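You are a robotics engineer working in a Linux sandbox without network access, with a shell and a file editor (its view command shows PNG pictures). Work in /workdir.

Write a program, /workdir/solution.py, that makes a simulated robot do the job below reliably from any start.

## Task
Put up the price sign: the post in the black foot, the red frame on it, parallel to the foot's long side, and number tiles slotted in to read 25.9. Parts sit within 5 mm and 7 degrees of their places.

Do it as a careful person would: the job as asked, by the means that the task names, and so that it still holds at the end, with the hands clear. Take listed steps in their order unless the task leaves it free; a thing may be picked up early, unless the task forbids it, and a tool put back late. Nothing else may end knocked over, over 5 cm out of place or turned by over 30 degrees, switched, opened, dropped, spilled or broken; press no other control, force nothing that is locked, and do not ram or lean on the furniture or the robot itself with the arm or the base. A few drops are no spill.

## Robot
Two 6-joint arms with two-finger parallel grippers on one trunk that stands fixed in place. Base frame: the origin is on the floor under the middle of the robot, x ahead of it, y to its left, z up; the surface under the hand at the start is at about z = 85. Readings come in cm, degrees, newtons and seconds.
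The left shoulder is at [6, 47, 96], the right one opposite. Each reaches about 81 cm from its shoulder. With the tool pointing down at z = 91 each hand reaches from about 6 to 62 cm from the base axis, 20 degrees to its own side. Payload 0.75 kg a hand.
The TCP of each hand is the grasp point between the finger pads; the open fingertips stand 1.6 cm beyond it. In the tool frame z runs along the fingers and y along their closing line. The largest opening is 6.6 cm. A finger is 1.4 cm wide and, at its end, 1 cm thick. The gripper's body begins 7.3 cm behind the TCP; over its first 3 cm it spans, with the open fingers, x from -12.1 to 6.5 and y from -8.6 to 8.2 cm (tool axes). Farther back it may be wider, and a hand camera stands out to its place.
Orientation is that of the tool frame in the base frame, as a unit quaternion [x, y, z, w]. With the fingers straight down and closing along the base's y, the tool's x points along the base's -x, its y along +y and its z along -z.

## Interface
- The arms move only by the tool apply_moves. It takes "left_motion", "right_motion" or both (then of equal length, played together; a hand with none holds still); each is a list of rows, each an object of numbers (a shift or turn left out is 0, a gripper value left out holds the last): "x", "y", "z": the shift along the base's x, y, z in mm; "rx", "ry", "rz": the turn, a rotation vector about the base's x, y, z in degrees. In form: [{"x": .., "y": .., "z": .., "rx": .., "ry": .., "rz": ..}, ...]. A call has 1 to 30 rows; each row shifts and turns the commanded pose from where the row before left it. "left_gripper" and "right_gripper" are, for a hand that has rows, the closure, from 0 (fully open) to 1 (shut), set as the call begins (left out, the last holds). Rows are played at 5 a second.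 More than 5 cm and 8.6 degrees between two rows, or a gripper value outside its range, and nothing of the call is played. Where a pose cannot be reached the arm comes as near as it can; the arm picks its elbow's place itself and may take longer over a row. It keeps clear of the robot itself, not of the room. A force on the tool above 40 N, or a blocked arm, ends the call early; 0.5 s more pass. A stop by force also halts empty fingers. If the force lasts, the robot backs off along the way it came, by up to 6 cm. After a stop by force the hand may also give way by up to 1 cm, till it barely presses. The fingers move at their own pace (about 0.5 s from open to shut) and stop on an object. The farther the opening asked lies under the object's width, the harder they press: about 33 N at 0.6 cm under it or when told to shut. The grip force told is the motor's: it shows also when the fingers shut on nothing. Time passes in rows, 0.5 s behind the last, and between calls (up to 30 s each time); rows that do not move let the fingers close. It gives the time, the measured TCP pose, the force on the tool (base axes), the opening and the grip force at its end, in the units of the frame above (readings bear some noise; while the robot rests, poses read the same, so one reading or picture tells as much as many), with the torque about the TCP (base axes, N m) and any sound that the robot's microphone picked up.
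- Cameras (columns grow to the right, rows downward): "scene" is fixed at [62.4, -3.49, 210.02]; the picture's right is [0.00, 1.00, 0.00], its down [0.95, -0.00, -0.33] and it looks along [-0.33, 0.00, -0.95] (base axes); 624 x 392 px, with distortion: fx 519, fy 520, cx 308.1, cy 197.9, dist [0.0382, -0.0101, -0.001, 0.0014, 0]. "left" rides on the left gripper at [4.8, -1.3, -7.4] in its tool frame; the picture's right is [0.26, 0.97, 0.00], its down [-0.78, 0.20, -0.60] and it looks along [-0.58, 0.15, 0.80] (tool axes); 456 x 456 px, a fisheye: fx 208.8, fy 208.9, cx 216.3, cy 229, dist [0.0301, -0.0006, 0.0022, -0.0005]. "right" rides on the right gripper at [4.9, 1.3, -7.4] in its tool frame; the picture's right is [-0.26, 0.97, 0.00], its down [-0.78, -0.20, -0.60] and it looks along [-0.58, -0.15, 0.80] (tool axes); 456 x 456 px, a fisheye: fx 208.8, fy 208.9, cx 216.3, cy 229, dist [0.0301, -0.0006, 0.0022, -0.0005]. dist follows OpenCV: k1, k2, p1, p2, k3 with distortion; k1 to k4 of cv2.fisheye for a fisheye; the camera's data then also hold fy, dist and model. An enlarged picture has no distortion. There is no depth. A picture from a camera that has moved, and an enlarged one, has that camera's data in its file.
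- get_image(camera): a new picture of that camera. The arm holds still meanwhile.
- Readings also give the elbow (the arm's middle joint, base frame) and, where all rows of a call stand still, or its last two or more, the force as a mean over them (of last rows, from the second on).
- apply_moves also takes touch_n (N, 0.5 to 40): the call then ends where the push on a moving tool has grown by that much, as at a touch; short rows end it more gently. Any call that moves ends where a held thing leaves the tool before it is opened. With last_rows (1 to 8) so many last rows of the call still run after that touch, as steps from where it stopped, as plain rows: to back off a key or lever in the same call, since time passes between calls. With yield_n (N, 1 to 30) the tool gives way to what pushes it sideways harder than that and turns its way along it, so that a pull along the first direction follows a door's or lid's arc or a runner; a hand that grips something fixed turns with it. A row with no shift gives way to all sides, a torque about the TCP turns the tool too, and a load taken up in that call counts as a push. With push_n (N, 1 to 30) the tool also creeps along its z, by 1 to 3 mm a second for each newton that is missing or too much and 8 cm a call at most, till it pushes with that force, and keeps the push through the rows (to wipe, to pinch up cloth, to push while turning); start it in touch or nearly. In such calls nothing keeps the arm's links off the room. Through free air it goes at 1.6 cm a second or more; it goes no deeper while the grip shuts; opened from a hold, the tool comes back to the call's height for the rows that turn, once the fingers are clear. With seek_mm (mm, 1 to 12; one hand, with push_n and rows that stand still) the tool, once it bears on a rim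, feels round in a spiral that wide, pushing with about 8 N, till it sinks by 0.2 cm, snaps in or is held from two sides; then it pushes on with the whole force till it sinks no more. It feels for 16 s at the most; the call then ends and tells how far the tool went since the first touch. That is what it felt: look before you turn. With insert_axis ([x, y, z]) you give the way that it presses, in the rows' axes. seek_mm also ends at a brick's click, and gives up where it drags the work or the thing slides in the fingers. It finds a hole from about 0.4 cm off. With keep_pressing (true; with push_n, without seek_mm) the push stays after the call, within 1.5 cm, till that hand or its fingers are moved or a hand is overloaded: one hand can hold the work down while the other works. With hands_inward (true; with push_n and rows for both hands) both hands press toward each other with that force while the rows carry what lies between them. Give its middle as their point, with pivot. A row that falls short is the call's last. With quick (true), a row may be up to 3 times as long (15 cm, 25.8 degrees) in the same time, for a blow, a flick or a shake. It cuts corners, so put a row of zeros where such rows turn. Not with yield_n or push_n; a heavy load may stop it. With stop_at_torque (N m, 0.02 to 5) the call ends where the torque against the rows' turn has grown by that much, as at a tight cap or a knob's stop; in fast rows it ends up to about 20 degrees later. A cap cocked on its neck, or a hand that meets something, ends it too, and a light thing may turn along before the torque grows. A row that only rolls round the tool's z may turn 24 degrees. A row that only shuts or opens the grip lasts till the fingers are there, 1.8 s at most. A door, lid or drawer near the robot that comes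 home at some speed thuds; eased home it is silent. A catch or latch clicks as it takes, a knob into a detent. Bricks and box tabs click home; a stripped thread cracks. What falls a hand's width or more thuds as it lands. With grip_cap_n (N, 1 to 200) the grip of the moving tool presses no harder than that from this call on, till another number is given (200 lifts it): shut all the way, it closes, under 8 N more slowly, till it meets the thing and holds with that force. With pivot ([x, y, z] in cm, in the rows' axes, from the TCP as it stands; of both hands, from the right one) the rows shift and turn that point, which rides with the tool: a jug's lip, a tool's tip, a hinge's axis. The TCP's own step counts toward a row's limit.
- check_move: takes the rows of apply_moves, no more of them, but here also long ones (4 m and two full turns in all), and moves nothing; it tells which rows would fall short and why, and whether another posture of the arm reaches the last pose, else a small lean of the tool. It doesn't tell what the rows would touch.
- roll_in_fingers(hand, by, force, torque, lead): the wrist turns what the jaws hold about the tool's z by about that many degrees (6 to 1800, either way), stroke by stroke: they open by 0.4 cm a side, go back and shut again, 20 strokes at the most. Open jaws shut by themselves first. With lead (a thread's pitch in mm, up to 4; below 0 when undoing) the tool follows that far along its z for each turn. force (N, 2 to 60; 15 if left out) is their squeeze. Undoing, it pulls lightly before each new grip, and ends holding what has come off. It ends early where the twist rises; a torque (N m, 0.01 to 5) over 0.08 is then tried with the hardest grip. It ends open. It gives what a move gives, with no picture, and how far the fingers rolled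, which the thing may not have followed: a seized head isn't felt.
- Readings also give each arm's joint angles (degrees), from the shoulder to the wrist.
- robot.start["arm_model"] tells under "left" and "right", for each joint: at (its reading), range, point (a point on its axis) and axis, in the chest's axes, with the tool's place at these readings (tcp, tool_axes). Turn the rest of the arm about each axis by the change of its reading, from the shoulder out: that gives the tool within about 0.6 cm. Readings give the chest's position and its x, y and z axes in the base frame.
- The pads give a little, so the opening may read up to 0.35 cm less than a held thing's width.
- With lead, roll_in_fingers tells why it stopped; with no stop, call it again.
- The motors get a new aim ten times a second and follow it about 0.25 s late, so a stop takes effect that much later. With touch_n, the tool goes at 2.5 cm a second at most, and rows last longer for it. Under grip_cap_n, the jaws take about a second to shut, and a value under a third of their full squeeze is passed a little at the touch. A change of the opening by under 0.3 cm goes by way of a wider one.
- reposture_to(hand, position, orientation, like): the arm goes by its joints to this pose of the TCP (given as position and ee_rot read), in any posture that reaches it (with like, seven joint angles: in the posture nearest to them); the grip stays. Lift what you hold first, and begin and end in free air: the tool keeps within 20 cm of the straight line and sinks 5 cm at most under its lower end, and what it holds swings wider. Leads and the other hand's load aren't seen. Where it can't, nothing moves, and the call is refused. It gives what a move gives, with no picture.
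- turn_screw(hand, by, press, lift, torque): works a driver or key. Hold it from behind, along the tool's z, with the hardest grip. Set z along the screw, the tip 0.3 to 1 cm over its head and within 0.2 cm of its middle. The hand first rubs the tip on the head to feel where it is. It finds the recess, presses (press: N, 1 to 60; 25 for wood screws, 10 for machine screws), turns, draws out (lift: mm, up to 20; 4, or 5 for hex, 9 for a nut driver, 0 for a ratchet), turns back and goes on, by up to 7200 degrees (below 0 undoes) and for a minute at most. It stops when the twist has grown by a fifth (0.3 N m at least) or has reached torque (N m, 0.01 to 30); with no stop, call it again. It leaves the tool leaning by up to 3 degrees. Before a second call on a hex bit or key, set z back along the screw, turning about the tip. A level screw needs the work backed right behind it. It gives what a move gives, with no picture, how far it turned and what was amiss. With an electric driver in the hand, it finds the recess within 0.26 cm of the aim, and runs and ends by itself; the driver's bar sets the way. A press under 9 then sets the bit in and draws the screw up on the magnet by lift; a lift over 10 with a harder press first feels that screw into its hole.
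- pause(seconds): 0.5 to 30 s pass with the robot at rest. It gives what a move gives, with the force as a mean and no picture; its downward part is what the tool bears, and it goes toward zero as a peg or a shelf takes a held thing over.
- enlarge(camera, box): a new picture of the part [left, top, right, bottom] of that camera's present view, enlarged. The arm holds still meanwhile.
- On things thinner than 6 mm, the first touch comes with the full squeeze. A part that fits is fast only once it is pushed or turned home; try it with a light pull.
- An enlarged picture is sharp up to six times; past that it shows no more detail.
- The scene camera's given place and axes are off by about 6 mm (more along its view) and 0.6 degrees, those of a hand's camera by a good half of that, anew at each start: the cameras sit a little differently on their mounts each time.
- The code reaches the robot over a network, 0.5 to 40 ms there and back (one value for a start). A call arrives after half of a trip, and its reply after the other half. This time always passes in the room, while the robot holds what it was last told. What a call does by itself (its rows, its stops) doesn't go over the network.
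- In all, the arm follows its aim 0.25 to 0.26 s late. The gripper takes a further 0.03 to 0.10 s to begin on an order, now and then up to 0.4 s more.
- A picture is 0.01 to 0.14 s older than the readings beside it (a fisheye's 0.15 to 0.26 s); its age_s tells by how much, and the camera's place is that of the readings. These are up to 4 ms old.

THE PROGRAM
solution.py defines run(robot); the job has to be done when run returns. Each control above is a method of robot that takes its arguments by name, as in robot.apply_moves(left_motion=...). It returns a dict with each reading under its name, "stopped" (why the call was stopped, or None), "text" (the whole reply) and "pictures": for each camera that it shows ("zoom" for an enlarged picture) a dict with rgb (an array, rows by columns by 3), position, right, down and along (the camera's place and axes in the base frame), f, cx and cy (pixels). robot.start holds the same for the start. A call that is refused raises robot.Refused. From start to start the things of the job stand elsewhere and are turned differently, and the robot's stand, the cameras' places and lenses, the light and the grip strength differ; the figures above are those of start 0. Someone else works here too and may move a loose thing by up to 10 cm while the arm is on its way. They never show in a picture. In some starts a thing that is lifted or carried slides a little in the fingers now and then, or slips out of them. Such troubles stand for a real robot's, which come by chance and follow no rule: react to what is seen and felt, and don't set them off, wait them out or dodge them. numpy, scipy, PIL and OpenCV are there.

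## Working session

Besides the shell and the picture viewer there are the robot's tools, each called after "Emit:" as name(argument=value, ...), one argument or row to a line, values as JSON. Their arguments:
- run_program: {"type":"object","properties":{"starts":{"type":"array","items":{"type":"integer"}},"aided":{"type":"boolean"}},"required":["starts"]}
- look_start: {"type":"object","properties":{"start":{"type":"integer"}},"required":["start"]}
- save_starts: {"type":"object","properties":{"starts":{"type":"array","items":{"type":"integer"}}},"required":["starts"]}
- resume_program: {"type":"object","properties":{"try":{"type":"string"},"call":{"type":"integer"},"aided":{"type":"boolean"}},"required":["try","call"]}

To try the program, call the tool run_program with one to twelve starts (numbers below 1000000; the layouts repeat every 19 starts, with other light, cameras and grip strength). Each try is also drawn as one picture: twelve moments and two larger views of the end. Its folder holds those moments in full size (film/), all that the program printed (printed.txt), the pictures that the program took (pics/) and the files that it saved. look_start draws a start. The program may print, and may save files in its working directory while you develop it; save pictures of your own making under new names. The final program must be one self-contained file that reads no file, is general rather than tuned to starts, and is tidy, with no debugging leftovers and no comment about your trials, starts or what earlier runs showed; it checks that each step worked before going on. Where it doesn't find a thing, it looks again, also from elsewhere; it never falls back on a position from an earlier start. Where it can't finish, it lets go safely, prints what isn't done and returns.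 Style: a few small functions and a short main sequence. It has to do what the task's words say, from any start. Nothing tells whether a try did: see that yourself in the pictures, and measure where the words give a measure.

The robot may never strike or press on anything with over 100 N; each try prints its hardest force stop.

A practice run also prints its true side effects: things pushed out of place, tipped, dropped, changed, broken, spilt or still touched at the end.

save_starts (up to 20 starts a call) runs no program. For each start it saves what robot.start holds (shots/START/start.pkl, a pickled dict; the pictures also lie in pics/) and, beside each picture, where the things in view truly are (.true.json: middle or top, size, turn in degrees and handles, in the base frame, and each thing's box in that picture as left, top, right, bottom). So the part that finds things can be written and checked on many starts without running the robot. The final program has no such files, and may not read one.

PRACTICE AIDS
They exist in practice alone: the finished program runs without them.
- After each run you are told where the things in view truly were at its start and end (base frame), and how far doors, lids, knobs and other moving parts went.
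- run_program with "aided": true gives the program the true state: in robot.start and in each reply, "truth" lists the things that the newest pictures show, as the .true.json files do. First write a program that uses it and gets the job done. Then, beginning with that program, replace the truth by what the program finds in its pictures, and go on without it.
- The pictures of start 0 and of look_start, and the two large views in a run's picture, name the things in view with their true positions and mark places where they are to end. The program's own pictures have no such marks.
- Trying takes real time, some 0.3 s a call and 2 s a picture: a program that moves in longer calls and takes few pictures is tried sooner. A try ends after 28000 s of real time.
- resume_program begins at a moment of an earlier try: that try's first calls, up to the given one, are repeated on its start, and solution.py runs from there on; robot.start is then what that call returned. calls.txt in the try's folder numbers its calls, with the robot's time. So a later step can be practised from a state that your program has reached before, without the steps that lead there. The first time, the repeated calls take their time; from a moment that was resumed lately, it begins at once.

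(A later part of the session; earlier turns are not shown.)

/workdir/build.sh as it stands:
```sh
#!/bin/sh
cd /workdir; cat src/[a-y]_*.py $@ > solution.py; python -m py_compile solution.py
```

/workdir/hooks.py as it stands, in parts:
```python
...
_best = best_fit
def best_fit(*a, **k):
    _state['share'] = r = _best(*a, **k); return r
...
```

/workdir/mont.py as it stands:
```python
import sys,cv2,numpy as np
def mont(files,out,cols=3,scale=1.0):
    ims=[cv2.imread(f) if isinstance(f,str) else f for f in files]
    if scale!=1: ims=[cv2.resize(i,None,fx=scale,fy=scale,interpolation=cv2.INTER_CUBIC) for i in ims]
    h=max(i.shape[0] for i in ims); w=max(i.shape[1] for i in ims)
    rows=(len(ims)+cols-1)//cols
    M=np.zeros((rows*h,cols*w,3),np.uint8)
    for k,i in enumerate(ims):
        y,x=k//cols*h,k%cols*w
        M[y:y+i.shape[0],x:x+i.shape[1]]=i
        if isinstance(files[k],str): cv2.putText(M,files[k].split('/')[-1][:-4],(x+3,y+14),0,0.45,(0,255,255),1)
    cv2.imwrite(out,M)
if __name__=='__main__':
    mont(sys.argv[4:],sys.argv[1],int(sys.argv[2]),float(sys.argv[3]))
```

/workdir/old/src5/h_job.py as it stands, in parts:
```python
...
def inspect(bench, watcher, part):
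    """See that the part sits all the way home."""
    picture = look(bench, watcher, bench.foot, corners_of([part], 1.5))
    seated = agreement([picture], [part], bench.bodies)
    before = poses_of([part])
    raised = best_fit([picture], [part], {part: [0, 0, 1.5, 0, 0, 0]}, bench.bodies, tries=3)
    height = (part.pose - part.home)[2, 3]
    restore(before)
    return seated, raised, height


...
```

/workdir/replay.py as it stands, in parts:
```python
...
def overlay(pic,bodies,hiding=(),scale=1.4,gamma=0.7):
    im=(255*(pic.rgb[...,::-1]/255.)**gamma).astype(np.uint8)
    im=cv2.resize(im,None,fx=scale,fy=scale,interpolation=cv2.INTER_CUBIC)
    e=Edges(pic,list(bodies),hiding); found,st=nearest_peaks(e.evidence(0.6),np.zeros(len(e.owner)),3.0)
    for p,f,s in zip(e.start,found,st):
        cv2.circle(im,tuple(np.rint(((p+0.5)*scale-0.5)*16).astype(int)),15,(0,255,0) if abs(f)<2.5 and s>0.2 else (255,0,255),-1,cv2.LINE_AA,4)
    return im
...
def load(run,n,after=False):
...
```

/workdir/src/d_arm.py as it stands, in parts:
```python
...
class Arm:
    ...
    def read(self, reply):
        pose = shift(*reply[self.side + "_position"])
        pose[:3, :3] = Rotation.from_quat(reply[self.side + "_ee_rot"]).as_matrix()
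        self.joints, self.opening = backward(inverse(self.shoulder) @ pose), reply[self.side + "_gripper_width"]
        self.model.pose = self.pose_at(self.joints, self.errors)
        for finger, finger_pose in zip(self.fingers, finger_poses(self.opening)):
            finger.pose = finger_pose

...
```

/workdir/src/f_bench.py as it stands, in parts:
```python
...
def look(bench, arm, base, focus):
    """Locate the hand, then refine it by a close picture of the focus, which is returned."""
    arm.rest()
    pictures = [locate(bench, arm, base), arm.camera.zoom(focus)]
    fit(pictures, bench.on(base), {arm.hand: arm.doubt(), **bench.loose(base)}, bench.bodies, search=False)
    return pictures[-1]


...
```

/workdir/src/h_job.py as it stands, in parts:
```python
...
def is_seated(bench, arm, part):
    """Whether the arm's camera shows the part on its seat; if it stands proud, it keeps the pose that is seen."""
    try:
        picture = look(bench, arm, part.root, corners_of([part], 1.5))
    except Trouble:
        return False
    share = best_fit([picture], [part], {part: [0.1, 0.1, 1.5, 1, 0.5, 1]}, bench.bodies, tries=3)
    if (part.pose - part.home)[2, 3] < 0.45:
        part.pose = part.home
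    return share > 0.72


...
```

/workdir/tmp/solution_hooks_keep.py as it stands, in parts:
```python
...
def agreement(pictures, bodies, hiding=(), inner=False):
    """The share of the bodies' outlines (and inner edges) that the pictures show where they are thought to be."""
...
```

View /workdir/tmp/m.jpg

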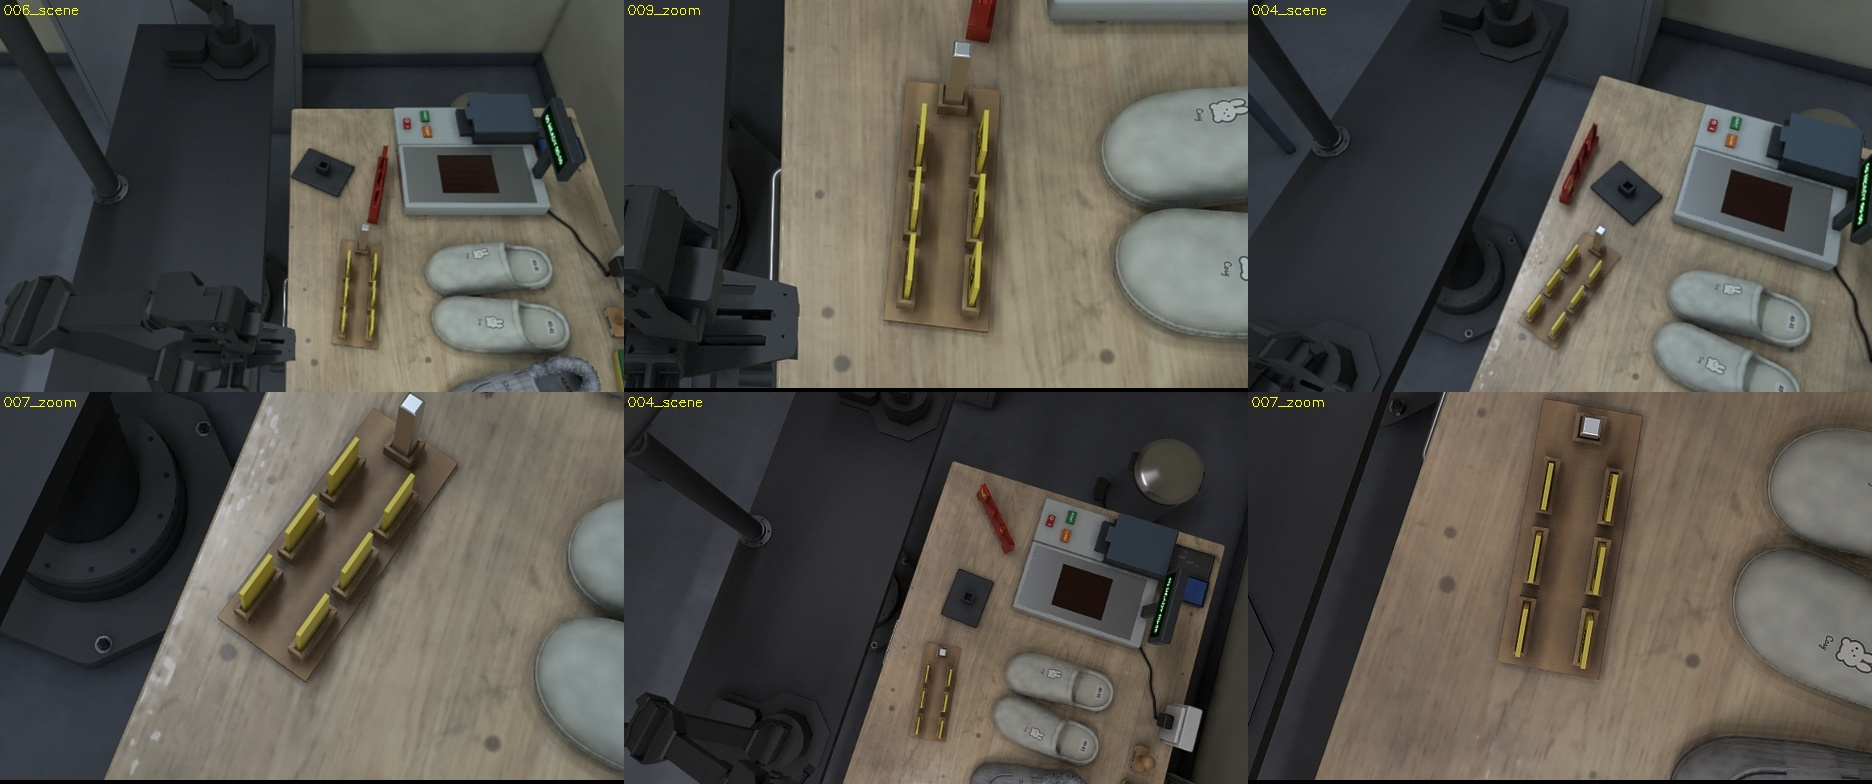

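```bash
cd /workdir && cat > t31.py <<'E'
exec(open('replay.py').read().split("if __name__")[0])
import re
ims=[]
for run,n in (("041_start130",19),("038_start116",15)):
    name,args,robot=load(run,n)
    bench,arm,base,focus=args
    os.chdir('tmp'); pic=look(*args); os.chdir('..')
    part=bench.post
    print('home',agreement([pic],[part],bench.bodies)); ims.append(overlay(pic,[part],bench.bodies,1.6))
    print('best',_best([pic],[part],{part:[0.1,0.1,1.5,1,0.5,1]},bench.bodies,tries=3),(part.pose-part.home)[2,3]); ims.append(overlay(pic,[part],bench.bodies,1.6))
from mont import mont
mont(ims,'tmp/a.jpg',2)
E
python t31.py
```

```text
[0 0s] s001 look left foot [0.55 0.27 0.16 1.08 0.64 0.51] 94/96
home 0.9509803921568627
best 0.9439252336448598 0.8840705594928455
[0 0s] s002 look left foot [ 0.39 -0.19  0.11  0.44 -0.30  0.31] 86/93
home 0.8899082568807339
best 0.8899082568807339 0.6388244437717354
```

View /workdir/tmp/a.jpg

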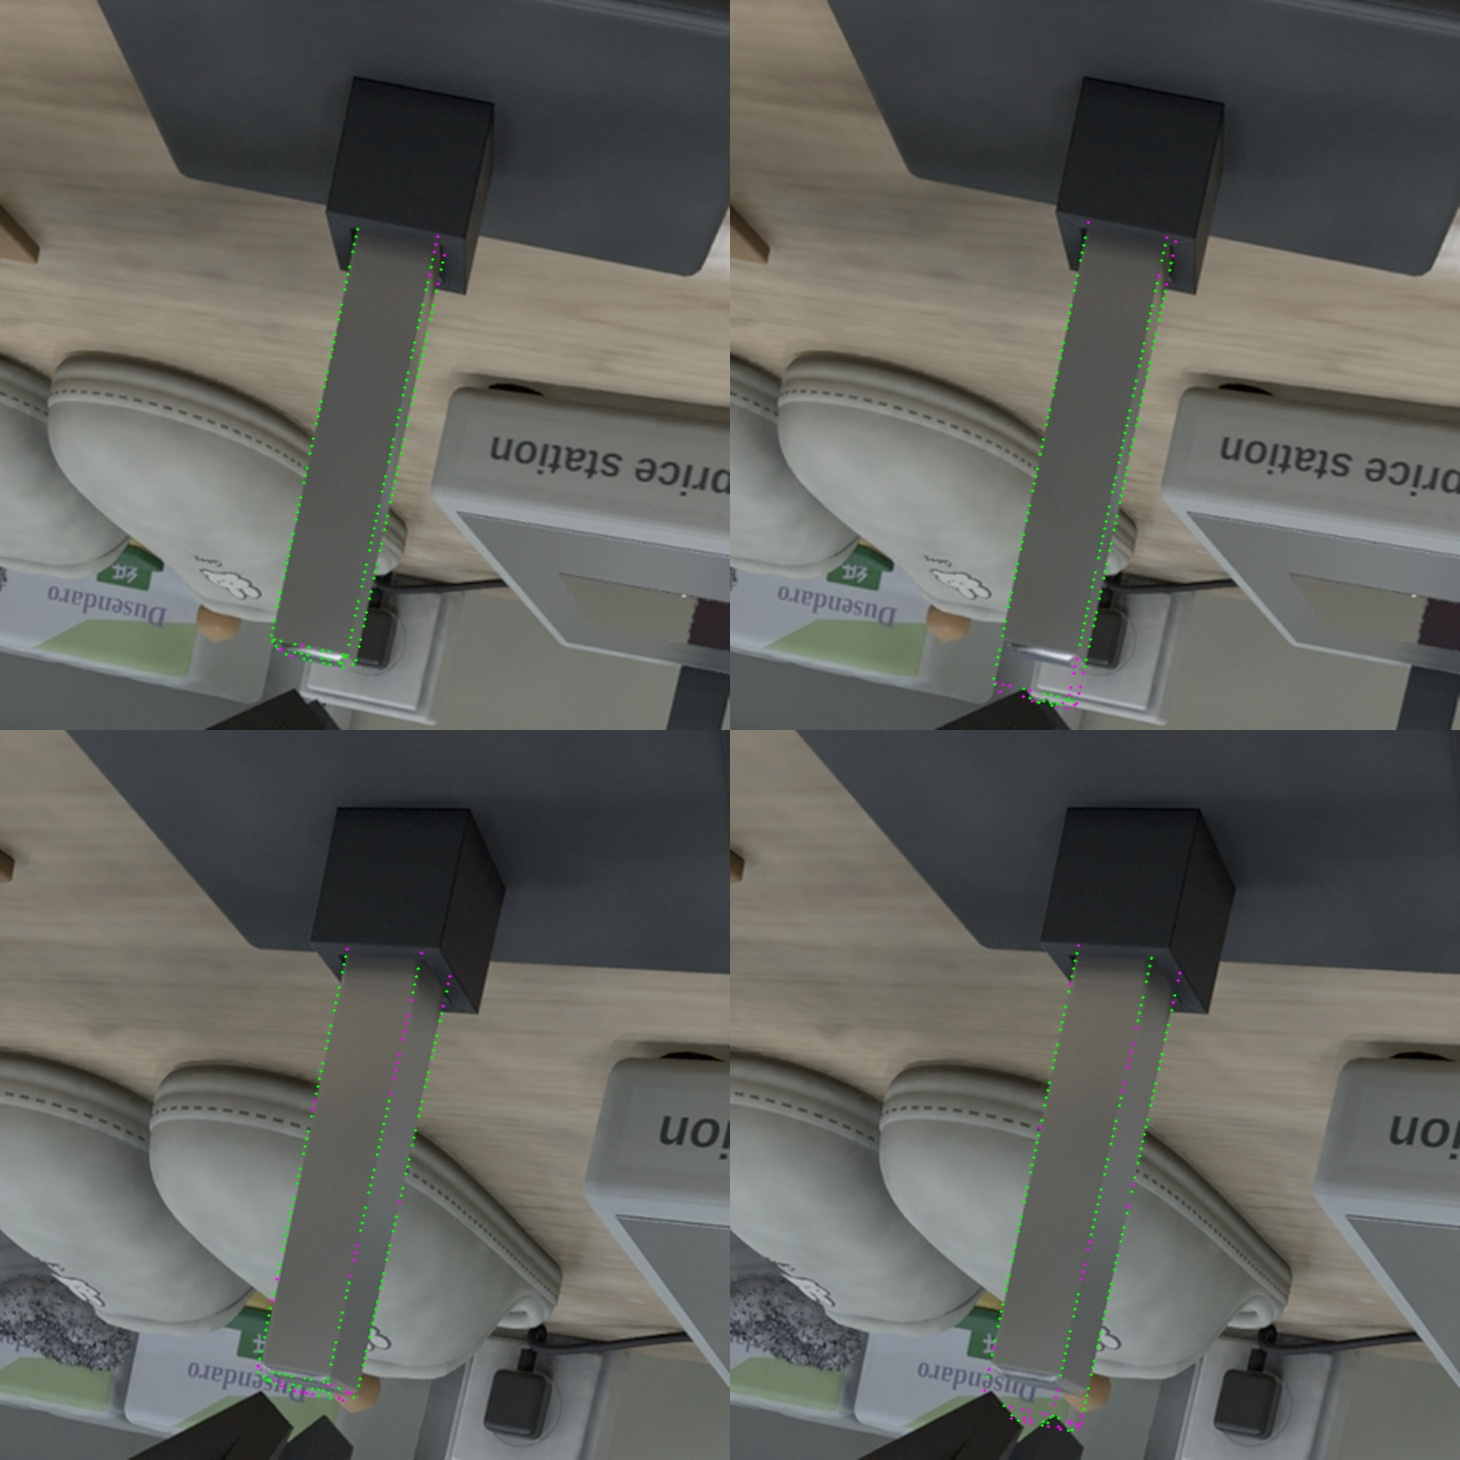

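```bash
cd /workdir && python - <<'E'
def sub(f,a,b):
    s=open(f).read(); assert s.count(a)==1,(f,a,s.count(a)); open(f,'w').write(s.replace(a,b))
sub('src/h_job.py','''    share = best_fit([picture], [part], {part: [0.1, 0.1, 1.5, 1, 0.5, 1]}, bench.bodies, tries=3)
    if (part.pose - part.home)[2, 3] < 0.45:
        part.pose = part.home
    return share > 0.72
''','''    seated = agreement([picture], [part], bench.bodies)
    share = best_fit([picture], [part], {part: [0.1, 0.1, 1.5, 1, 0.5, 1]}, bench.bodies, tries=3)
    if (part.pose - part.home)[2, 3] < 0.45 or share < seated + 0.02:
        part.pose = part.home
    return max(seated, share) > 0.72
''')
E
grep -n -B9 -A5 "s024 load" runs/041_start133/log.txt | cut -c1-220
```

```text
35-[122 264s]   seated frame True share 0.94 height 0.00 true-est [-0.02  0.12 -0.10] yaw -0 tilts 0 0
36-[124 276s] GRASP tile right x 0.6 heading 180 tilt 50  strain 0.01
37-[132 296s] s020 look right holder [-0.38  0.07  0.08  0.78  0.53  0.18] 84/90
38-[136 304s] s021 look right holder [-0.42 -0.02  0.04  0.54  1.04  0.13] 78/78
39-[138 311s]   held 0.26 [-0.11  0.00 -0.05  0.00  0.08  0.00]
40-[143 332s]   see left aside 40 tilt 59 dist 16 strain 0.35
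41-[148 333s] s022 load tile off [ 0.05 -0.09  2.95 -1.13 -3.29  1.81] grip [-0.22  0.00 -0.15 -1.04  1.25 -0.33] 72/59/45/58 73/100/100/97 true-est [-0.00  0.03  0.13] yaw 0 tilts 3 0
42-[155 342s] s023 load tile off [ 0.20  0.05  1.41 -1.18  1.26  0.06] grip [-0.11  0.00  0.03 -0.79  0.55 -0.61] 98/83/54/69 100/100/99/96 true-est [-0.08 -0.02  0.04] yaw -0 tilts 2 0
43-[160 356s]   press (-0.03 -0.06 5.24|3) (-0.19 -0.08 4.90|6) (-0.20 -0.02 4.91|10)
44:[170 371s] s024 load tile off [ 0.41 -0.03 -0.43 -1.29 -5.03 -0.49] grip [ 0.54 -0.01  0.74 -0.76  5.20  0.23] 89/78/98/70 77/88/100/91 true-est [0.01 0.10 0.01] yaw -1 tilts 6 0
45-[177 383s] s025 load tile off [ 0.11  0.04  1.28  0.21 -0.36  0.45] grip [ 0.54 -0.01  0.80 -0.77  5.42 -0.09] 91/81/100/71 92/96/98/100 true-est [-0.05  0.01 -0.01] yaw -0 tilts 1 0
46-[186 403s]   press (0.07 0.22 5.15|4) (0.07 0.17 3.89|4) (0.04 0.08 2.73|5) (0.06 0.01 1.41|4) (0.06 -0.01 0.31|2) (0.11 -0.03 0.07|4) (-0.07 0.03 0.06|6)
47-[191 409s] s026 look left foot [ 0.12  0.05  0.14 -0.26 -0.13 -0.34] 75/90
48-[191 409s]   seated tile True share 0.98 height 0.00 true-est [ 0.04 -0.08 -0.06] yaw -0 tilts 2 0
49-[192 417s] GRASP tile right x 0.6 heading 180 tilt 40  strain 0.00
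```

```bash
cd /workdir && ./build.sh hooks.py && cp src/* old/src8/
```

```text
(no output)
```

Emit:
run_program(
  starts=[138,139,141,142,143,144,145,146,160,163],
  aided=true,
)

```text
start 138: the program ran to its end; ended at 560 s after 263 calls; force stops 0; side effects: none; picture: runs/042_start138/film.png
truly, at the start (base frame, cm): sign foot middle [31.7, -2.5, 86.9], turned 173.0 degrees; sign post middle [38.5, -19.3, 91.1], turned -86.0 degrees; price frame middle [43.1, 3.1, 88.8], turned -91.0 degrees; number two tile middle [37.1, -37.5, 88.9], turned -86.0 degrees; number five tile middle [41.7, -24.7, 88.9], turned -86.0 degrees; number nine tile middle [42.6, -37.1, 88.9], turned -86.0 degrees; number eight tile middle [36.1, -25.1, 88.9], turned -86.0 degrees; number one tile middle [36.6, -31.3, 88.9], turned -86.0 degrees; number four tile middle [42.2, -30.9, 88.9], turned -86.0 degrees; tile holder middle [39.2, -29.1, 86.2], turned -86.0 degrees; power switch middle [52.7, 15.5, 90.0], turned to 10.0 degrees (shut -10.0, open 10.0); clear key middle [57.5, 13.0, 89.9], slid to -0.0 (shut 0.0, open 0.3); print key middle [57.5, 18.0, 89.9], slid to -0.0 (shut 0.0, open 0.3); price station middle [66.5, 6.5, 95.7], turned -90.0 degrees; right-foot cream plush mule middle [67.0, -22.6, 88.8], turned -87.0 degrees
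truly, at the end (base frame, cm): sign foot middle [31.7, -2.5, 86.9], turned 173.0 degrees; sign post middle [31.7, -2.5, 91.7], turned -7.0 degrees; price frame middle [31.7, -2.5, 98.6], turned 172.0 degrees; number two tile middle [34.9, -2.9, 101.1], turned 172.0 degrees; number five tile middle [30.5, -2.3, 101.1], turned 172.0 degrees; number nine tile middle [25.5, -1.7, 101.1], turned 172.0 degrees; number one tile middle [36.5, -31.3, 88.9], turned -85.0 degrees; number four tile middle [42.0, -30.9, 88.9], turned -85.0 degrees; number eight tile middle [36.0, -25.1, 88.9], turned -86.0 degrees; tile holder middle [39.1, -29.1, 86.2], turned -86.0 degrees
truly, parts that move: power switch turns from -10 (shut) to 10 (open) degrees: 10 at the start, 10 to 10 on the way, 10 at the end; clear key slides from 0 (shut) to 3 (open) mm: -0 at the start, -0 to -0 on the way, -0 at the end; print key slides from 0 (shut) to 3 (open) mm: -0 at the start, -0 to -0 on the way, -0 at the end; left bench drawer slides from 0 (shut) to 380 (open) mm: 0 at the start, 0 to 0 on the way, 0 at the end; printer lid turns from 0 (shut) to 105 (open) degrees: -0 at the start, -0 to -0 on the way, -0 at the end; right bench drawer slides from 0 (shut) to 380 (open) mm: 0 at the start, 0 to 0 on the way, 0 at the end

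start 139: the program ran to its end; ended at 734 s after 336 calls; force stops 0; side effects: none; picture: runs/042_start139/film.png
truly, at the start (base frame, cm): sign foot middle [38.5, 7.8, 86.9], turned 69.0 degrees; sign post middle [33.9, -8.9, 91.1], turned -57.0 degrees; price frame middle [36.8, 26.4, 88.8], turned 149.0 degrees; number two tile middle [41.4, -25.4, 88.9], turned -57.0 degrees; number five tile middle [39.3, -12.0, 88.9], turned -57.0 degrees; number nine tile middle [46.1, -22.4, 88.9], turned -57.0 degrees; number eight tile middle [34.6, -15.1, 88.9], turned -57.0 degrees; number one tile middle [38.0, -20.3, 88.9], turned -57.0 degrees; number four tile middle [42.7, -17.2, 88.9], turned -57.0 degrees; tile holder middle [39.2, -17.1, 86.2], turned -57.0 degrees; power switch middle [52.7, 30.5, 90.0], turned to 10.0 degrees (shut -10.0, open 10.0); clear key middle [57.5, 28.0, 89.9], slid to -0.0 (shut 0.0, open 0.3); print key middle [57.5, 33.0, 89.9], slid to -0.0 (shut 0.0, open 0.3); left bench drawer middle [42.2, -11.2, 69.1], slid to 0.0 (shut 0.0, open 38.0); right-foot cream plush mule middle [67.0, -7.6, 88.8], turned -87.0 degrees; price station middle [66.5, 21.5, 95.7], turned -90.0 degrees
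truly, at the end (base frame, cm): sign foot middle [34.0, 3.7, 86.9], turned 84.0 degrees; sign post middle [34.0, 3.7, 91.7], turned -97.0 degrees; price frame middle [34.0, 3.6, 98.6], turned -97.0 degrees; number two tile middle [34.3, 6.9, 101.1], turned -97.0 degrees; number five tile middle [33.8, 2.6, 101.1], turned -97.0 degrees; number nine tile middle [33.2, -2.6, 101.1], turned -97.0 degrees; number one tile middle [37.9, -20.3, 88.9], turned -57.0 degrees; number eight tile middle [34.5, -15.1, 88.9], turned -57.0 degrees
truly, parts that move: power switch turns from -10 (shut) to 10 (open) degrees: 10 at the start, 10 to 10 on the way, 10 at the end; clear key slides from 0 (shut) to 3 (open) mm: -0 at the start, -0 to -0 on the way, -0 at the end; print key slides from 0 (shut) to 3 (open) mm: -0 at the start, -0 to -0 on the way, -0 at the end; left bench drawer slides from 0 (shut) to 380 (open) mm: 0 at the start, 0 to 0 on the way, 0 at the end; printer lid turns from 0 (shut) to 105 (open) degrees: -0 at the start, -0 to -0 on the way, -0 at the end; right bench drawer slides from 0 (shut) to 380 (open) mm: 0 at the start, 0 to 0 on the way, 0 at the end
Setback: the foot is not where it was

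start 141: the program ran to its end; ended at 662 s after 307 calls; force stops 0; side effects: none; picture: runs/042_start141/film.png
truly, at the start (base frame, cm): sign foot middle [45.5, 5.8, 86.9], turned 84.0 degrees; sign post middle [40.4, -9.2, 91.1], turned -87.0 degrees; price frame middle [49.4, 21.8, 88.8], turned 168.0 degrees; number two tile middle [38.4, -27.3, 88.9], turned -87.0 degrees; number five tile middle [43.4, -14.6, 88.9], turned -87.0 degrees; number nine tile middle [44.0, -27.0, 88.9], turned -87.0 degrees; number eight tile middle [37.8, -14.9, 88.9], turned -87.0 degrees; number one tile middle [38.1, -21.1, 88.9], turned -87.0 degrees; number four tile middle [43.7, -20.8, 88.9], turned -87.0 degrees; tile holder middle [40.8, -18.9, 86.2], turned -87.0 degrees; power switch middle [62.7, 30.5, 90.0], turned to 10.0 degrees (shut -10.0, open 10.0); clear key middle [67.5, 28.0, 89.9], slid to -0.0 (shut 0.0, open 0.3); print key middle [67.5, 33.0, 89.9], slid to -0.0 (shut 0.0, open 0.3); left bench drawer middle [52.2, -11.2, 69.1], slid to 0.0 (shut 0.0, open 38.0)
truly, at the end (base frame, cm): sign foot middle [41.6, 3.5, 86.9], turned 85.0 degrees; sign post middle [41.6, 3.5, 91.7], turned -6.0 degrees; price frame middle [41.6, 3.5, 98.6], turned -96.0 degrees; number two tile middle [41.9, 6.7, 101.1], turned -96.0 degrees; number five tile middle [41.5, 2.4, 101.1], turned -96.0 degrees; number nine tile middle [41.0, -2.7, 101.1], turned -96.0 degrees; number one tile middle [38.1, -21.1, 88.9], turned -87.0 degrees; number four tile middle [43.7, -20.8, 88.9], turned -87.0 degrees
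truly, parts that move: power switch turns from -10 (shut) to 10 (open) degrees: 10 at the start, 10 to 10 on the way, 10 at the end; clear key slides from 0 (shut) to 3 (open) mm: -0 at the start, -0 to -0 on the way, -0 at the end; print key slides from 0 (shut) to 3 (open) mm: -0 at the start, -0 to -0 on the way, -0 at the end; left bench drawer slides from 0 (shut) to 380 (open) mm: 0 at the start, 0 to 0 on the way, 0 at the end; printer lid turns from 0 (shut) to 105 (open) degrees: -0 at the start, -0 to -0 on the way, -0 at the end; right bench drawer slides from 0 (shut) to 380 (open) mm: 0 at the start, 0 to 0 on the way, 0 at the end
Setback: the frame has moved

start 142: the program ran to its end; ended at 578 s after 283 calls; force stops 0; side effects: none; picture: runs/042_start142/film.png
truly, at the start (base frame, cm): sign foot middle [31.6, 8.2, 86.9], turned -79.0 degrees; sign post middle [35.0, -10.7, 91.1], turned -68.0 degrees; price frame middle [44.5, 3.3, 88.8], turned -102.0 degrees; number two tile middle [39.3, -28.4, 88.9], turned -68.0 degrees; number five tile middle [39.7, -14.8, 88.9], turned -68.0 degrees; number nine tile middle [44.4, -26.3, 88.9], turned -68.0 degrees; number eight tile middle [34.6, -16.9, 88.9], turned -68.0 degrees; number one tile middle [36.9, -22.7, 88.9], turned -68.0 degrees; number four tile middle [42.1, -20.5, 88.9], turned -68.0 degrees; tile holder middle [38.7, -19.8, 86.2], turned -68.0 degrees; power switch middle [52.7, 30.5, 90.0], turned to 10.0 degrees (shut -10.0, open 10.0); clear key middle [57.5, 28.0, 89.9], slid to -0.0 (shut 0.0, open 0.3); left bench drawer middle [42.2, -11.2, 69.1], slid to 0.0 (shut 0.0, open 38.0); print key middle [57.5, 33.0, 89.9], slid to -0.0 (shut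 0.0, open 0.3); right-foot cream plush mule middle [67.0, -7.6, 88.8], turned -87.0 degrees; left-foot cream plush mule middle [67.0, -20.0, 88.7], turned -93.0 degrees
truly, at the end (base frame, cm): sign foot middle [31.6, 8.4, 86.9], turned -104.0 degrees; sign post middle [31.6, 8.4, 91.7], turned -14.0 degrees; price frame middle [31.6, 8.4, 98.6], turned -104.0 degrees; number two tile middle [32.4, 11.6, 101.1], turned -104.0 degrees; number five tile middle [31.3, 7.3, 101.1], turned -104.0 degrees; number nine tile middle [30.1, 2.4, 101.1], turned -104.0 degrees; number one tile middle [36.8, -22.7, 88.9], turned -67.0 degrees; number eight tile middle [34.5, -17.0, 88.9], turned -68.0 degrees; number four tile middle [42.0, -20.6, 88.9], turned -68.0 degrees; tile holder middle [38.7, -19.8, 86.2], turned -67.0 degrees; power switch middle [52.7, 30.5, 90.0], turned to 10.0 degrees (shut -10.0, open 10.0)
truly, parts that move: power switch turns from -10 (shut) to 10 (open) degrees: 10 at the start, 10 to 10 on the way, 10 at the end; clear key slides from 0 (shut) to 3 (open) mm: -0 at the start, -0 to -0 on the way, -0 at the end; left bench drawer slides from 0 (shut) to 380 (open) mm: 0 at the start, 0 to 0 on the way, 0 at the end; print key slides from 0 (shut) to 3 (open) mm: -0 at the start, -0 to -0 on the way, -0 at the end; right bench drawer slides from 0 (shut) to 380 (open) mm: 0 at the start, 0 to 0 on the way, 0 at the end

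start 143: the program ran to its end; ended at 613 s after 286 calls; force stops 0; side effects: none; picture: runs/042_start143/film.png
truly, at the start (base frame, cm): sign foot middle [37.7, 1.8, 86.9], turned 145.0 degrees; sign post middle [33.2, -13.4, 91.1], turned -85.0 degrees; price frame middle [37.5, 21.2, 88.8], turned 4.0 degrees; number two tile middle [32.0, -31.5, 88.9], turned -85.0 degrees; number five tile middle [36.4, -18.7, 88.9], turned -85.0 degrees; number nine tile middle [37.5, -31.0, 88.9], turned -85.0 degrees; number eight tile middle [30.9, -19.2, 88.9], turned -85.0 degrees; number one tile middle [31.4, -25.4, 88.9], turned -85.0 degrees; power switch middle [52.7, 25.5, 90.0], turned to 10.0 degrees (shut -10.0, open 10.0); number four tile middle [37.0, -24.9, 88.9], turned -85.0 degrees; tile holder middle [34.0, -23.1, 86.2], turned -85.0 degrees; clear key middle [57.5, 23.0, 89.9], slid to -0.0 (shut 0.0, open 0.3); print key middle [57.5, 28.0, 89.9], slid to -0.0 (shut 0.0, open 0.3); price station middle [66.5, 16.5, 95.7], turned -90.0 degrees
truly, at the end (base frame, cm): sign foot middle [35.0, -0.7, 86.9], turned 117.0 degrees; sign post middle [35.0, -0.7, 91.7], turned -63.0 degrees; price frame middle [35.0, -0.7, 98.6], turned -63.0 degrees; number two tile middle [33.5, 2.3, 101.1], turned -63.0 degrees; number five tile middle [35.5, -1.6, 101.1], turned -63.0 degrees; number nine tile middle [37.8, -6.2, 101.1], turned -63.0 degrees; number one tile middle [31.3, -25.4, 88.9], turned -85.0 degrees; number four tile middle [36.8, -24.9, 88.9], turned -85.0 degrees; number eight tile middle [30.7, -19.2, 88.9], turned -85.0 degrees; tile holder middle [33.9, -23.1, 86.2], turned -85.0 degrees
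truly, parts that move: power switch turns from -10 (shut) to 10 (open) degrees: 10 at the start, 10 to 10 on the way, 10 at the end; clear key slides from 0 (shut) to 3 (open) mm: -0 at the start, -0 to -0 on the way, -0 at the end; print key slides from 0 (shut) to 3 (open) mm: -0 at the start, -0 to -0 on the way, -0 at the end; left bench drawer slides from 0 (shut) to 380 (open) mm: 0 at the start, 0 to 0 on the way, 0 at the end; printer lid turns from 0 (shut) to 105 (open) degrees: -0 at the start, -0 to -0 on the way, -0 at the end

start 144: the program ran to its end; ended at 621 s after 301 calls; force stops 0; side effects: none; picture: runs/042_start144/film.png
truly, at the start (base frame, cm): sign foot middle [45.9, -7.1, 86.9], turned 97.0 degrees; sign post middle [51.8, -23.2, 91.1], turned -106.0 degrees; price frame middle [47.0, 13.7, 88.8], turned 149.0 degrees; number two tile middle [44.0, -39.7, 88.9], turned -106.0 degrees; number five tile middle [52.9, -29.4, 88.9], turned -106.0 degrees; number nine tile middle [49.4, -41.3, 88.9], turned -106.0 degrees; power switch middle [62.7, 15.5, 90.0], turned to 10.0 degrees (shut -10.0, open 10.0); right bench drawer middle [52.2, -73.9, 69.1], slid to 0.0 (shut 0.0, open 38.0); clear key middle [67.5, 13.0, 89.9], slid to -0.0 (shut 0.0, open 0.3)
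truly, at the end (base frame, cm): sign foot middle [45.9, -7.1, 86.9], turned 97.0 degrees; sign post middle [46.0, -7.1, 91.7], turned -83.0 degrees; price frame middle [45.9, -7.2, 98.6], turned -83.0 degrees; number two tile middle [45.5, -3.9, 101.1], turned -83.0 degrees; number five tile middle [46.0, -8.2, 101.1], turned -83.0 degrees; number nine tile middle [46.6, -13.3, 101.1], turned -83.0 degrees; number one tile middle [45.7, -33.8, 88.9], turned -106.0 degrees; number four tile middle [51.1, -35.3, 88.9], turned -106.0 degrees; number eight tile middle [47.4, -27.8, 88.9], turned -106.0 degrees; tile holder middle [48.9, -32.6, 86.2], turned -106.0 degrees
truly, parts that move: power switch turns from -10 (shut) to 10 (open) degrees: 10 at the start, 10 to 10 on the way, 10 at the end; right bench drawer slides from 0 (shut) to 380 (open) mm: 0 at the start, 0 to 0 on the way, 0 at the end; clear key slides from 0 (shut) to 3 (open) mm: -0 at the start, -0 to -0 on the way, -0 at the end; print key slides from 0 (shut) to 3 (open) mm: -0 at the start, -0 to -0 on the way, -0 at the end; left bench drawer slides from 0 (shut) to 380 (open) mm: 0 at the start, 0 to 0 on the way, 0 at the end; printer lid turns from 0 (shut) to 105 (open) degrees: -0 at the start, -0 to -0 on the way, -0 at the end

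start 145: the program ran to its end; ended at 535 s after 261 calls; force stops 0; side effects: none; picture: runs/042_start145/film.png
truly, at the start (base frame, cm): sign foot middle [41.6, -8.3, 86.9], turned -101.0 degrees; sign post middle [54.0, -26.1, 91.1], turned -96.0 degrees; price frame middle [45.9, 6.0, 88.8], turned -179.0 degrees; number two tile middle [49.5, -43.8, 88.9], turned -96.0 degrees; number five tile middle [56.3, -32.0, 88.9], turned -96.0 degrees; number nine tile middle [55.1, -44.3, 88.9], turned -96.0 degrees; number eight tile middle [50.7, -31.4, 88.9], turned -96.0 degrees; number one tile middle [50.1, -37.6, 88.9], turned -96.0 degrees; number four tile middle [55.7, -38.1, 88.9], turned -96.0 degrees; tile holder middle [53.1, -35.9, 86.2], turned -96.0 degrees; right-foot cream plush mule middle [77.0, -27.6, 88.8], turned -87.0 degrees; power switch middle [62.7, 10.5, 90.0], turned to 10.0 degrees (shut -10.0, open 10.0); left bench drawer middle [52.2, -31.2, 69.1], slid to 0.0 (shut 0.0, open 38.0); left-foot cream plush mule middle [77.0, -39.9, 88.7], turned -93.0 degrees; clear key middle [67.5, 8.0, 89.9], slid to -0.0 (shut 0.0, open 0.3); print key middle [67.5, 13.0, 89.9], slid to -0.0 (shut 0.0, open 0.3)
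truly, at the end (base frame, cm): sign foot middle [41.6, -8.3, 86.9], turned -101.0 degrees; sign post middle [41.6, -8.3, 91.7], turned -11.0 degrees; price frame middle [41.6, -8.3, 98.6], turned -101.0 degrees; number two tile middle [42.2, -5.1, 101.1], turned -101.0 degrees; number five tile middle [41.3, -9.4, 101.1], turned -101.0 degrees; number nine tile middle [40.4, -14.4, 101.1], turned -101.0 degrees; number one tile middle [50.0, -37.6, 88.9], turned -96.0 degrees; number eight tile middle [50.6, -31.4, 88.9], turned -96.0 degrees
truly, parts that move: power switch turns from -10 (shut) to 10 (open) degrees: 10 at the start, 10 to 10 on the way, 10 at the end; left bench drawer slides from 0 (shut) to 380 (open) mm: 0 at the start, 0 to 0 on the way, 0 at the end; clear key slides from 0 (shut) to 3 (open) mm: -0 at the start, -0 to -0 on the way, -0 at the end; print key slides from 0 (shut) to 3 (open) mm: -0 at the start, -0 to -0 on the way, -0 at the end; printer lid turns from 0 (shut) to 105 (open) degrees: -0 at the start, -0 to -0 on the way, -0 at the end; right bench drawer slides from 0 (shut) to 380 (open) mm: 0 at the start, 0 to 0 on the way, 0 at the end

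start 146: the program ran to its end; ended at 635 s after 302 calls; force stops 0; side effects: none; picture: runs/042_start146/film.png
truly, at the start (base frame, cm): sign foot middle [38.1, 4.7, 86.9], turned 170.0 degrees; sign post middle [35.8, -6.5, 91.1], turned -78.0 degrees; price frame middle [36.6, 22.1, 88.8], turned -45.0 degrees; number two tile middle [36.9, -24.6, 88.9], turned -78.0 degrees; number five tile middle [39.7, -11.3, 88.9], turned -78.0 degrees; number nine tile middle [42.4, -23.5, 88.9], turned -78.0 degrees; number eight tile middle [34.3, -12.5, 88.9], turned -78.0 degrees; number one tile middle [35.6, -18.6, 88.9], turned -78.0 degrees; number four tile middle [41.1, -17.4, 88.9], turned -78.0 degrees; tile holder middle [37.9, -16.0, 86.2], turned -78.0 degrees; power switch middle [52.7, 30.5, 90.0], turned to 10.0 degrees (shut -10.0, open 10.0); clear key middle [57.5, 28.0, 89.9], slid to -0.0 (shut 0.0, open 0.3); print key middle [57.5, 33.0, 89.9], slid to -0.0 (shut 0.0, open 0.3); left bench drawer middle [42.2, -11.2, 69.1], slid to 0.0 (shut 0.0, open 38.0); price station middle [66.5, 21.5, 95.7], turned -90.0 degrees; right-foot cream plush mule middle [67.0, -7.6, 88.8], turned -87.0 degrees
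truly, at the end (base frame, cm): sign foot middle [33.7, 4.6, 86.9], turned -164.0 degrees; sign post middle [33.7, 4.7, 91.7], turned -74.0 degrees; price frame middle [33.7, 4.6, 98.6], turned -164.0 degrees; number two tile middle [36.8, 5.5, 101.1], turned -164.0 degrees; number five tile middle [32.6, 4.3, 101.1], turned -164.0 degrees; number nine tile middle [27.7, 2.9, 101.1], turned -164.0 degrees; number one tile middle [35.5, -18.6, 88.9], turned -78.0 degrees; number four tile middle [41.0, -17.4, 88.9], turned -77.0 degrees; power switch middle [52.7, 30.5, 90.0], turned to 10.0 degrees (shut -10.0, open 10.0); number eight tile middle [34.2, -12.5, 88.9], turned -78.0 degrees
truly, parts that move: power switch turns from -10 (shut) to 10 (open) degrees: 10 at the start, 10 to 10 on the way, 10 at the end; clear key slides from 0 (shut) to 3 (open) mm: -0 at the start, -0 to -0 on the way, -0 at the end; print key slides from 0 (shut) to 3 (open) mm: -0 at the start, -0 to -0 on the way, -0 at the end; left bench drawer slides from 0 (shut) to 380 (open) mm: 0 at the start, 0 to 0 on the way, 0 at the end; printer lid turns from 0 (shut) to 105 (open) degrees: -0 at the start, -0 to -0 on the way, -0 at the end; right bench drawer slides from 0 (shut) to 380 (open) mm: 0 at the start, 0 to 0 on the way, 0 at the end

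start 160: the program ran to its end; ended at 379 s after 190 calls; force stops 0; side effects: none; picture: runs/042_start160/film.png
truly, at the start (base frame, cm): sign foot middle [45.5, 5.8, 86.9], turned 84.0 degrees; sign post middle [40.4, -9.2, 91.1], turned -87.0 degrees; price frame middle [49.4, 21.8, 88.8], turned 168.0 degrees; number two tile middle [38.4, -27.3, 88.9], turned -87.0 degrees; number five tile middle [43.4, -14.6, 88.9], turned -87.0 degrees; number nine tile middle [44.0, -27.0, 88.9], turned -87.0 degrees; number eight tile middle [37.8, -14.9, 88.9], turned -87.0 degrees; number one tile middle [38.1, -21.1, 88.9], turned -87.0 degrees; number four tile middle [43.7, -20.8, 88.9], turned -87.0 degrees; tile holder middle [40.8, -18.9, 86.2], turned -87.0 degrees; power switch middle [62.7, 30.5, 90.0], turned to 10.0 degrees (shut -10.0, open 10.0); clear key middle [67.5, 28.0, 89.9], slid to -0.0 (shut 0.0, open 0.3); left bench drawer middle [52.2, -11.2, 69.1], slid to 0.0 (shut 0.0, open 38.0); print key middle [67.5, 33.0, 89.9], slid to -0.0 (shut 0.0, open 0.3)
truly, at the end (base frame, cm): sign foot middle [45.5, 5.8, 86.9], turned 84.0 degrees; sign post middle [40.4, -9.2, 91.1], turned -87.0 degrees; price frame middle [49.4, 21.8, 88.8], turned 168.0 degrees; number two tile middle [38.4, -27.3, 88.9], turned -87.0 degrees; number five tile middle [43.4, -14.6, 88.9], turned -87.0 degrees; number nine tile middle [44.0, -27.0, 88.9], turned -87.0 degrees; number one tile middle [38.1, -21.1, 88.9], turned -87.0 degrees
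truly, parts that move: power switch turns from -10 (shut) to 10 (open) degrees: 10 at the start, 10 to 10 on the way, 10 at the end; clear key slides from 0 (shut) to 3 (open) mm: -0 at the start, -0 to -0 on the way, -0 at the end; left bench drawer slides from 0 (shut) to 380 (open) mm: 0 at the start, 0 to 0 on the way, 0 at the end; print key slides from 0 (shut) to 3 (open) mm: -0 at the start, -0 to -0 on the way, -0 at the end
Setback: the foot is not where it was
Setback: the foot is not where it was
Setback: the foot is not where it was
Setback: the foot is not where it was
Setback: the foot is not where it was
Setback: the foot is not where it was
Giving up: too many setbacks
Not done: the post is not in its place
Not done: the frame is not in its place
Not done: the tile 2 is not in its place
Not done: the tile 5 is not in its place
Not done: the tile 9 is not in its place

start 163: the program ran to its end; ended at 659 s after 315 calls; force stops 0; side effects: none; picture: runs/042_start163/film.png
truly, at the start (base frame, cm): sign foot middle [45.9, -7.1, 86.9], turned 97.0 degrees; sign post middle [51.8, -23.2, 91.1], turned -106.0 degrees; price frame middle [47.0, 13.7, 88.8], turned 149.0 degrees; number two tile middle [44.0, -39.7, 88.9], turned -106.0 degrees; number five tile middle [52.9, -29.4, 88.9], turned -106.0 degrees; number nine tile middle [49.4, -41.3, 88.9], turned -106.0 degrees; number eight tile middle [47.5, -27.8, 88.9], turned -106.0 degrees; number one tile middle [45.8, -33.8, 88.9], turned -106.0 degrees; tile holder middle [49.0, -32.6, 86.2], turned -106.0 degrees; number four tile middle [51.1, -35.4, 88.9], turned -106.0 degrees; power switch middle [62.7, 15.5, 90.0], turned to 10.0 degrees (shut -10.0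, open 10.0); left bench drawer middle [52.2, -26.2, 69.1], slid to 0.0 (shut 0.0, open 38.0); clear key middle [67.5, 13.0, 89.9], slid to -0.0 (shut 0.0, open 0.3); right-foot cream plush mule middle [77.0, -22.6, 88.8], turned -87.0 degrees; print key middle [67.5, 18.0, 89.9], slid to -0.0 (shut 0.0, open 0.3)
truly, at the end (base frame, cm): sign foot middle [46.1, -7.1, 86.9], turned 84.0 degrees; sign post middle [46.1, -7.1, 91.7], turned -6.0 degrees; price frame middle [46.1, -7.2, 98.6], turned -96.0 degrees; number two tile middle [46.4, -3.9, 101.1], turned -96.0 degrees; number five tile middle [46.0, -8.3, 101.1], turned -96.0 degrees; number nine tile middle [45.5, -13.4, 101.1], turned -95.0 degrees; number one tile middle [45.6, -33.8, 88.9], turned -106.0 degrees; number four tile middle [50.9, -35.4, 88.9], turned -106.0 degrees; number eight tile middle [47.3, -27.8, 88.9], turned -106.0 degrees; tile holder middle [48.8, -32.6, 86.2], turned -106.0 degrees
truly, parts that move: power switch turns from -10 (shut) to 10 (open) degrees: 10 at the start, 10 to 10 on the way, 10 at the end; left bench drawer slides from 0 (shut) to 380 (open) mm: 0 at the start, 0 to 0 on the way, 0 at the end; clear key slides from 0 (shut) to 3 (open) mm: -0 at the start, -0 to -0 on the way, -0 at the end; print key slides from 0 (shut) to 3 (open) mm: -0 at the start, -0 to -0 on the way, -0 at the end; printer lid turns from 0 (shut) to 105 (open) degrees: -0 at the start, -0 to -0 on the way, -0 at the end
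```

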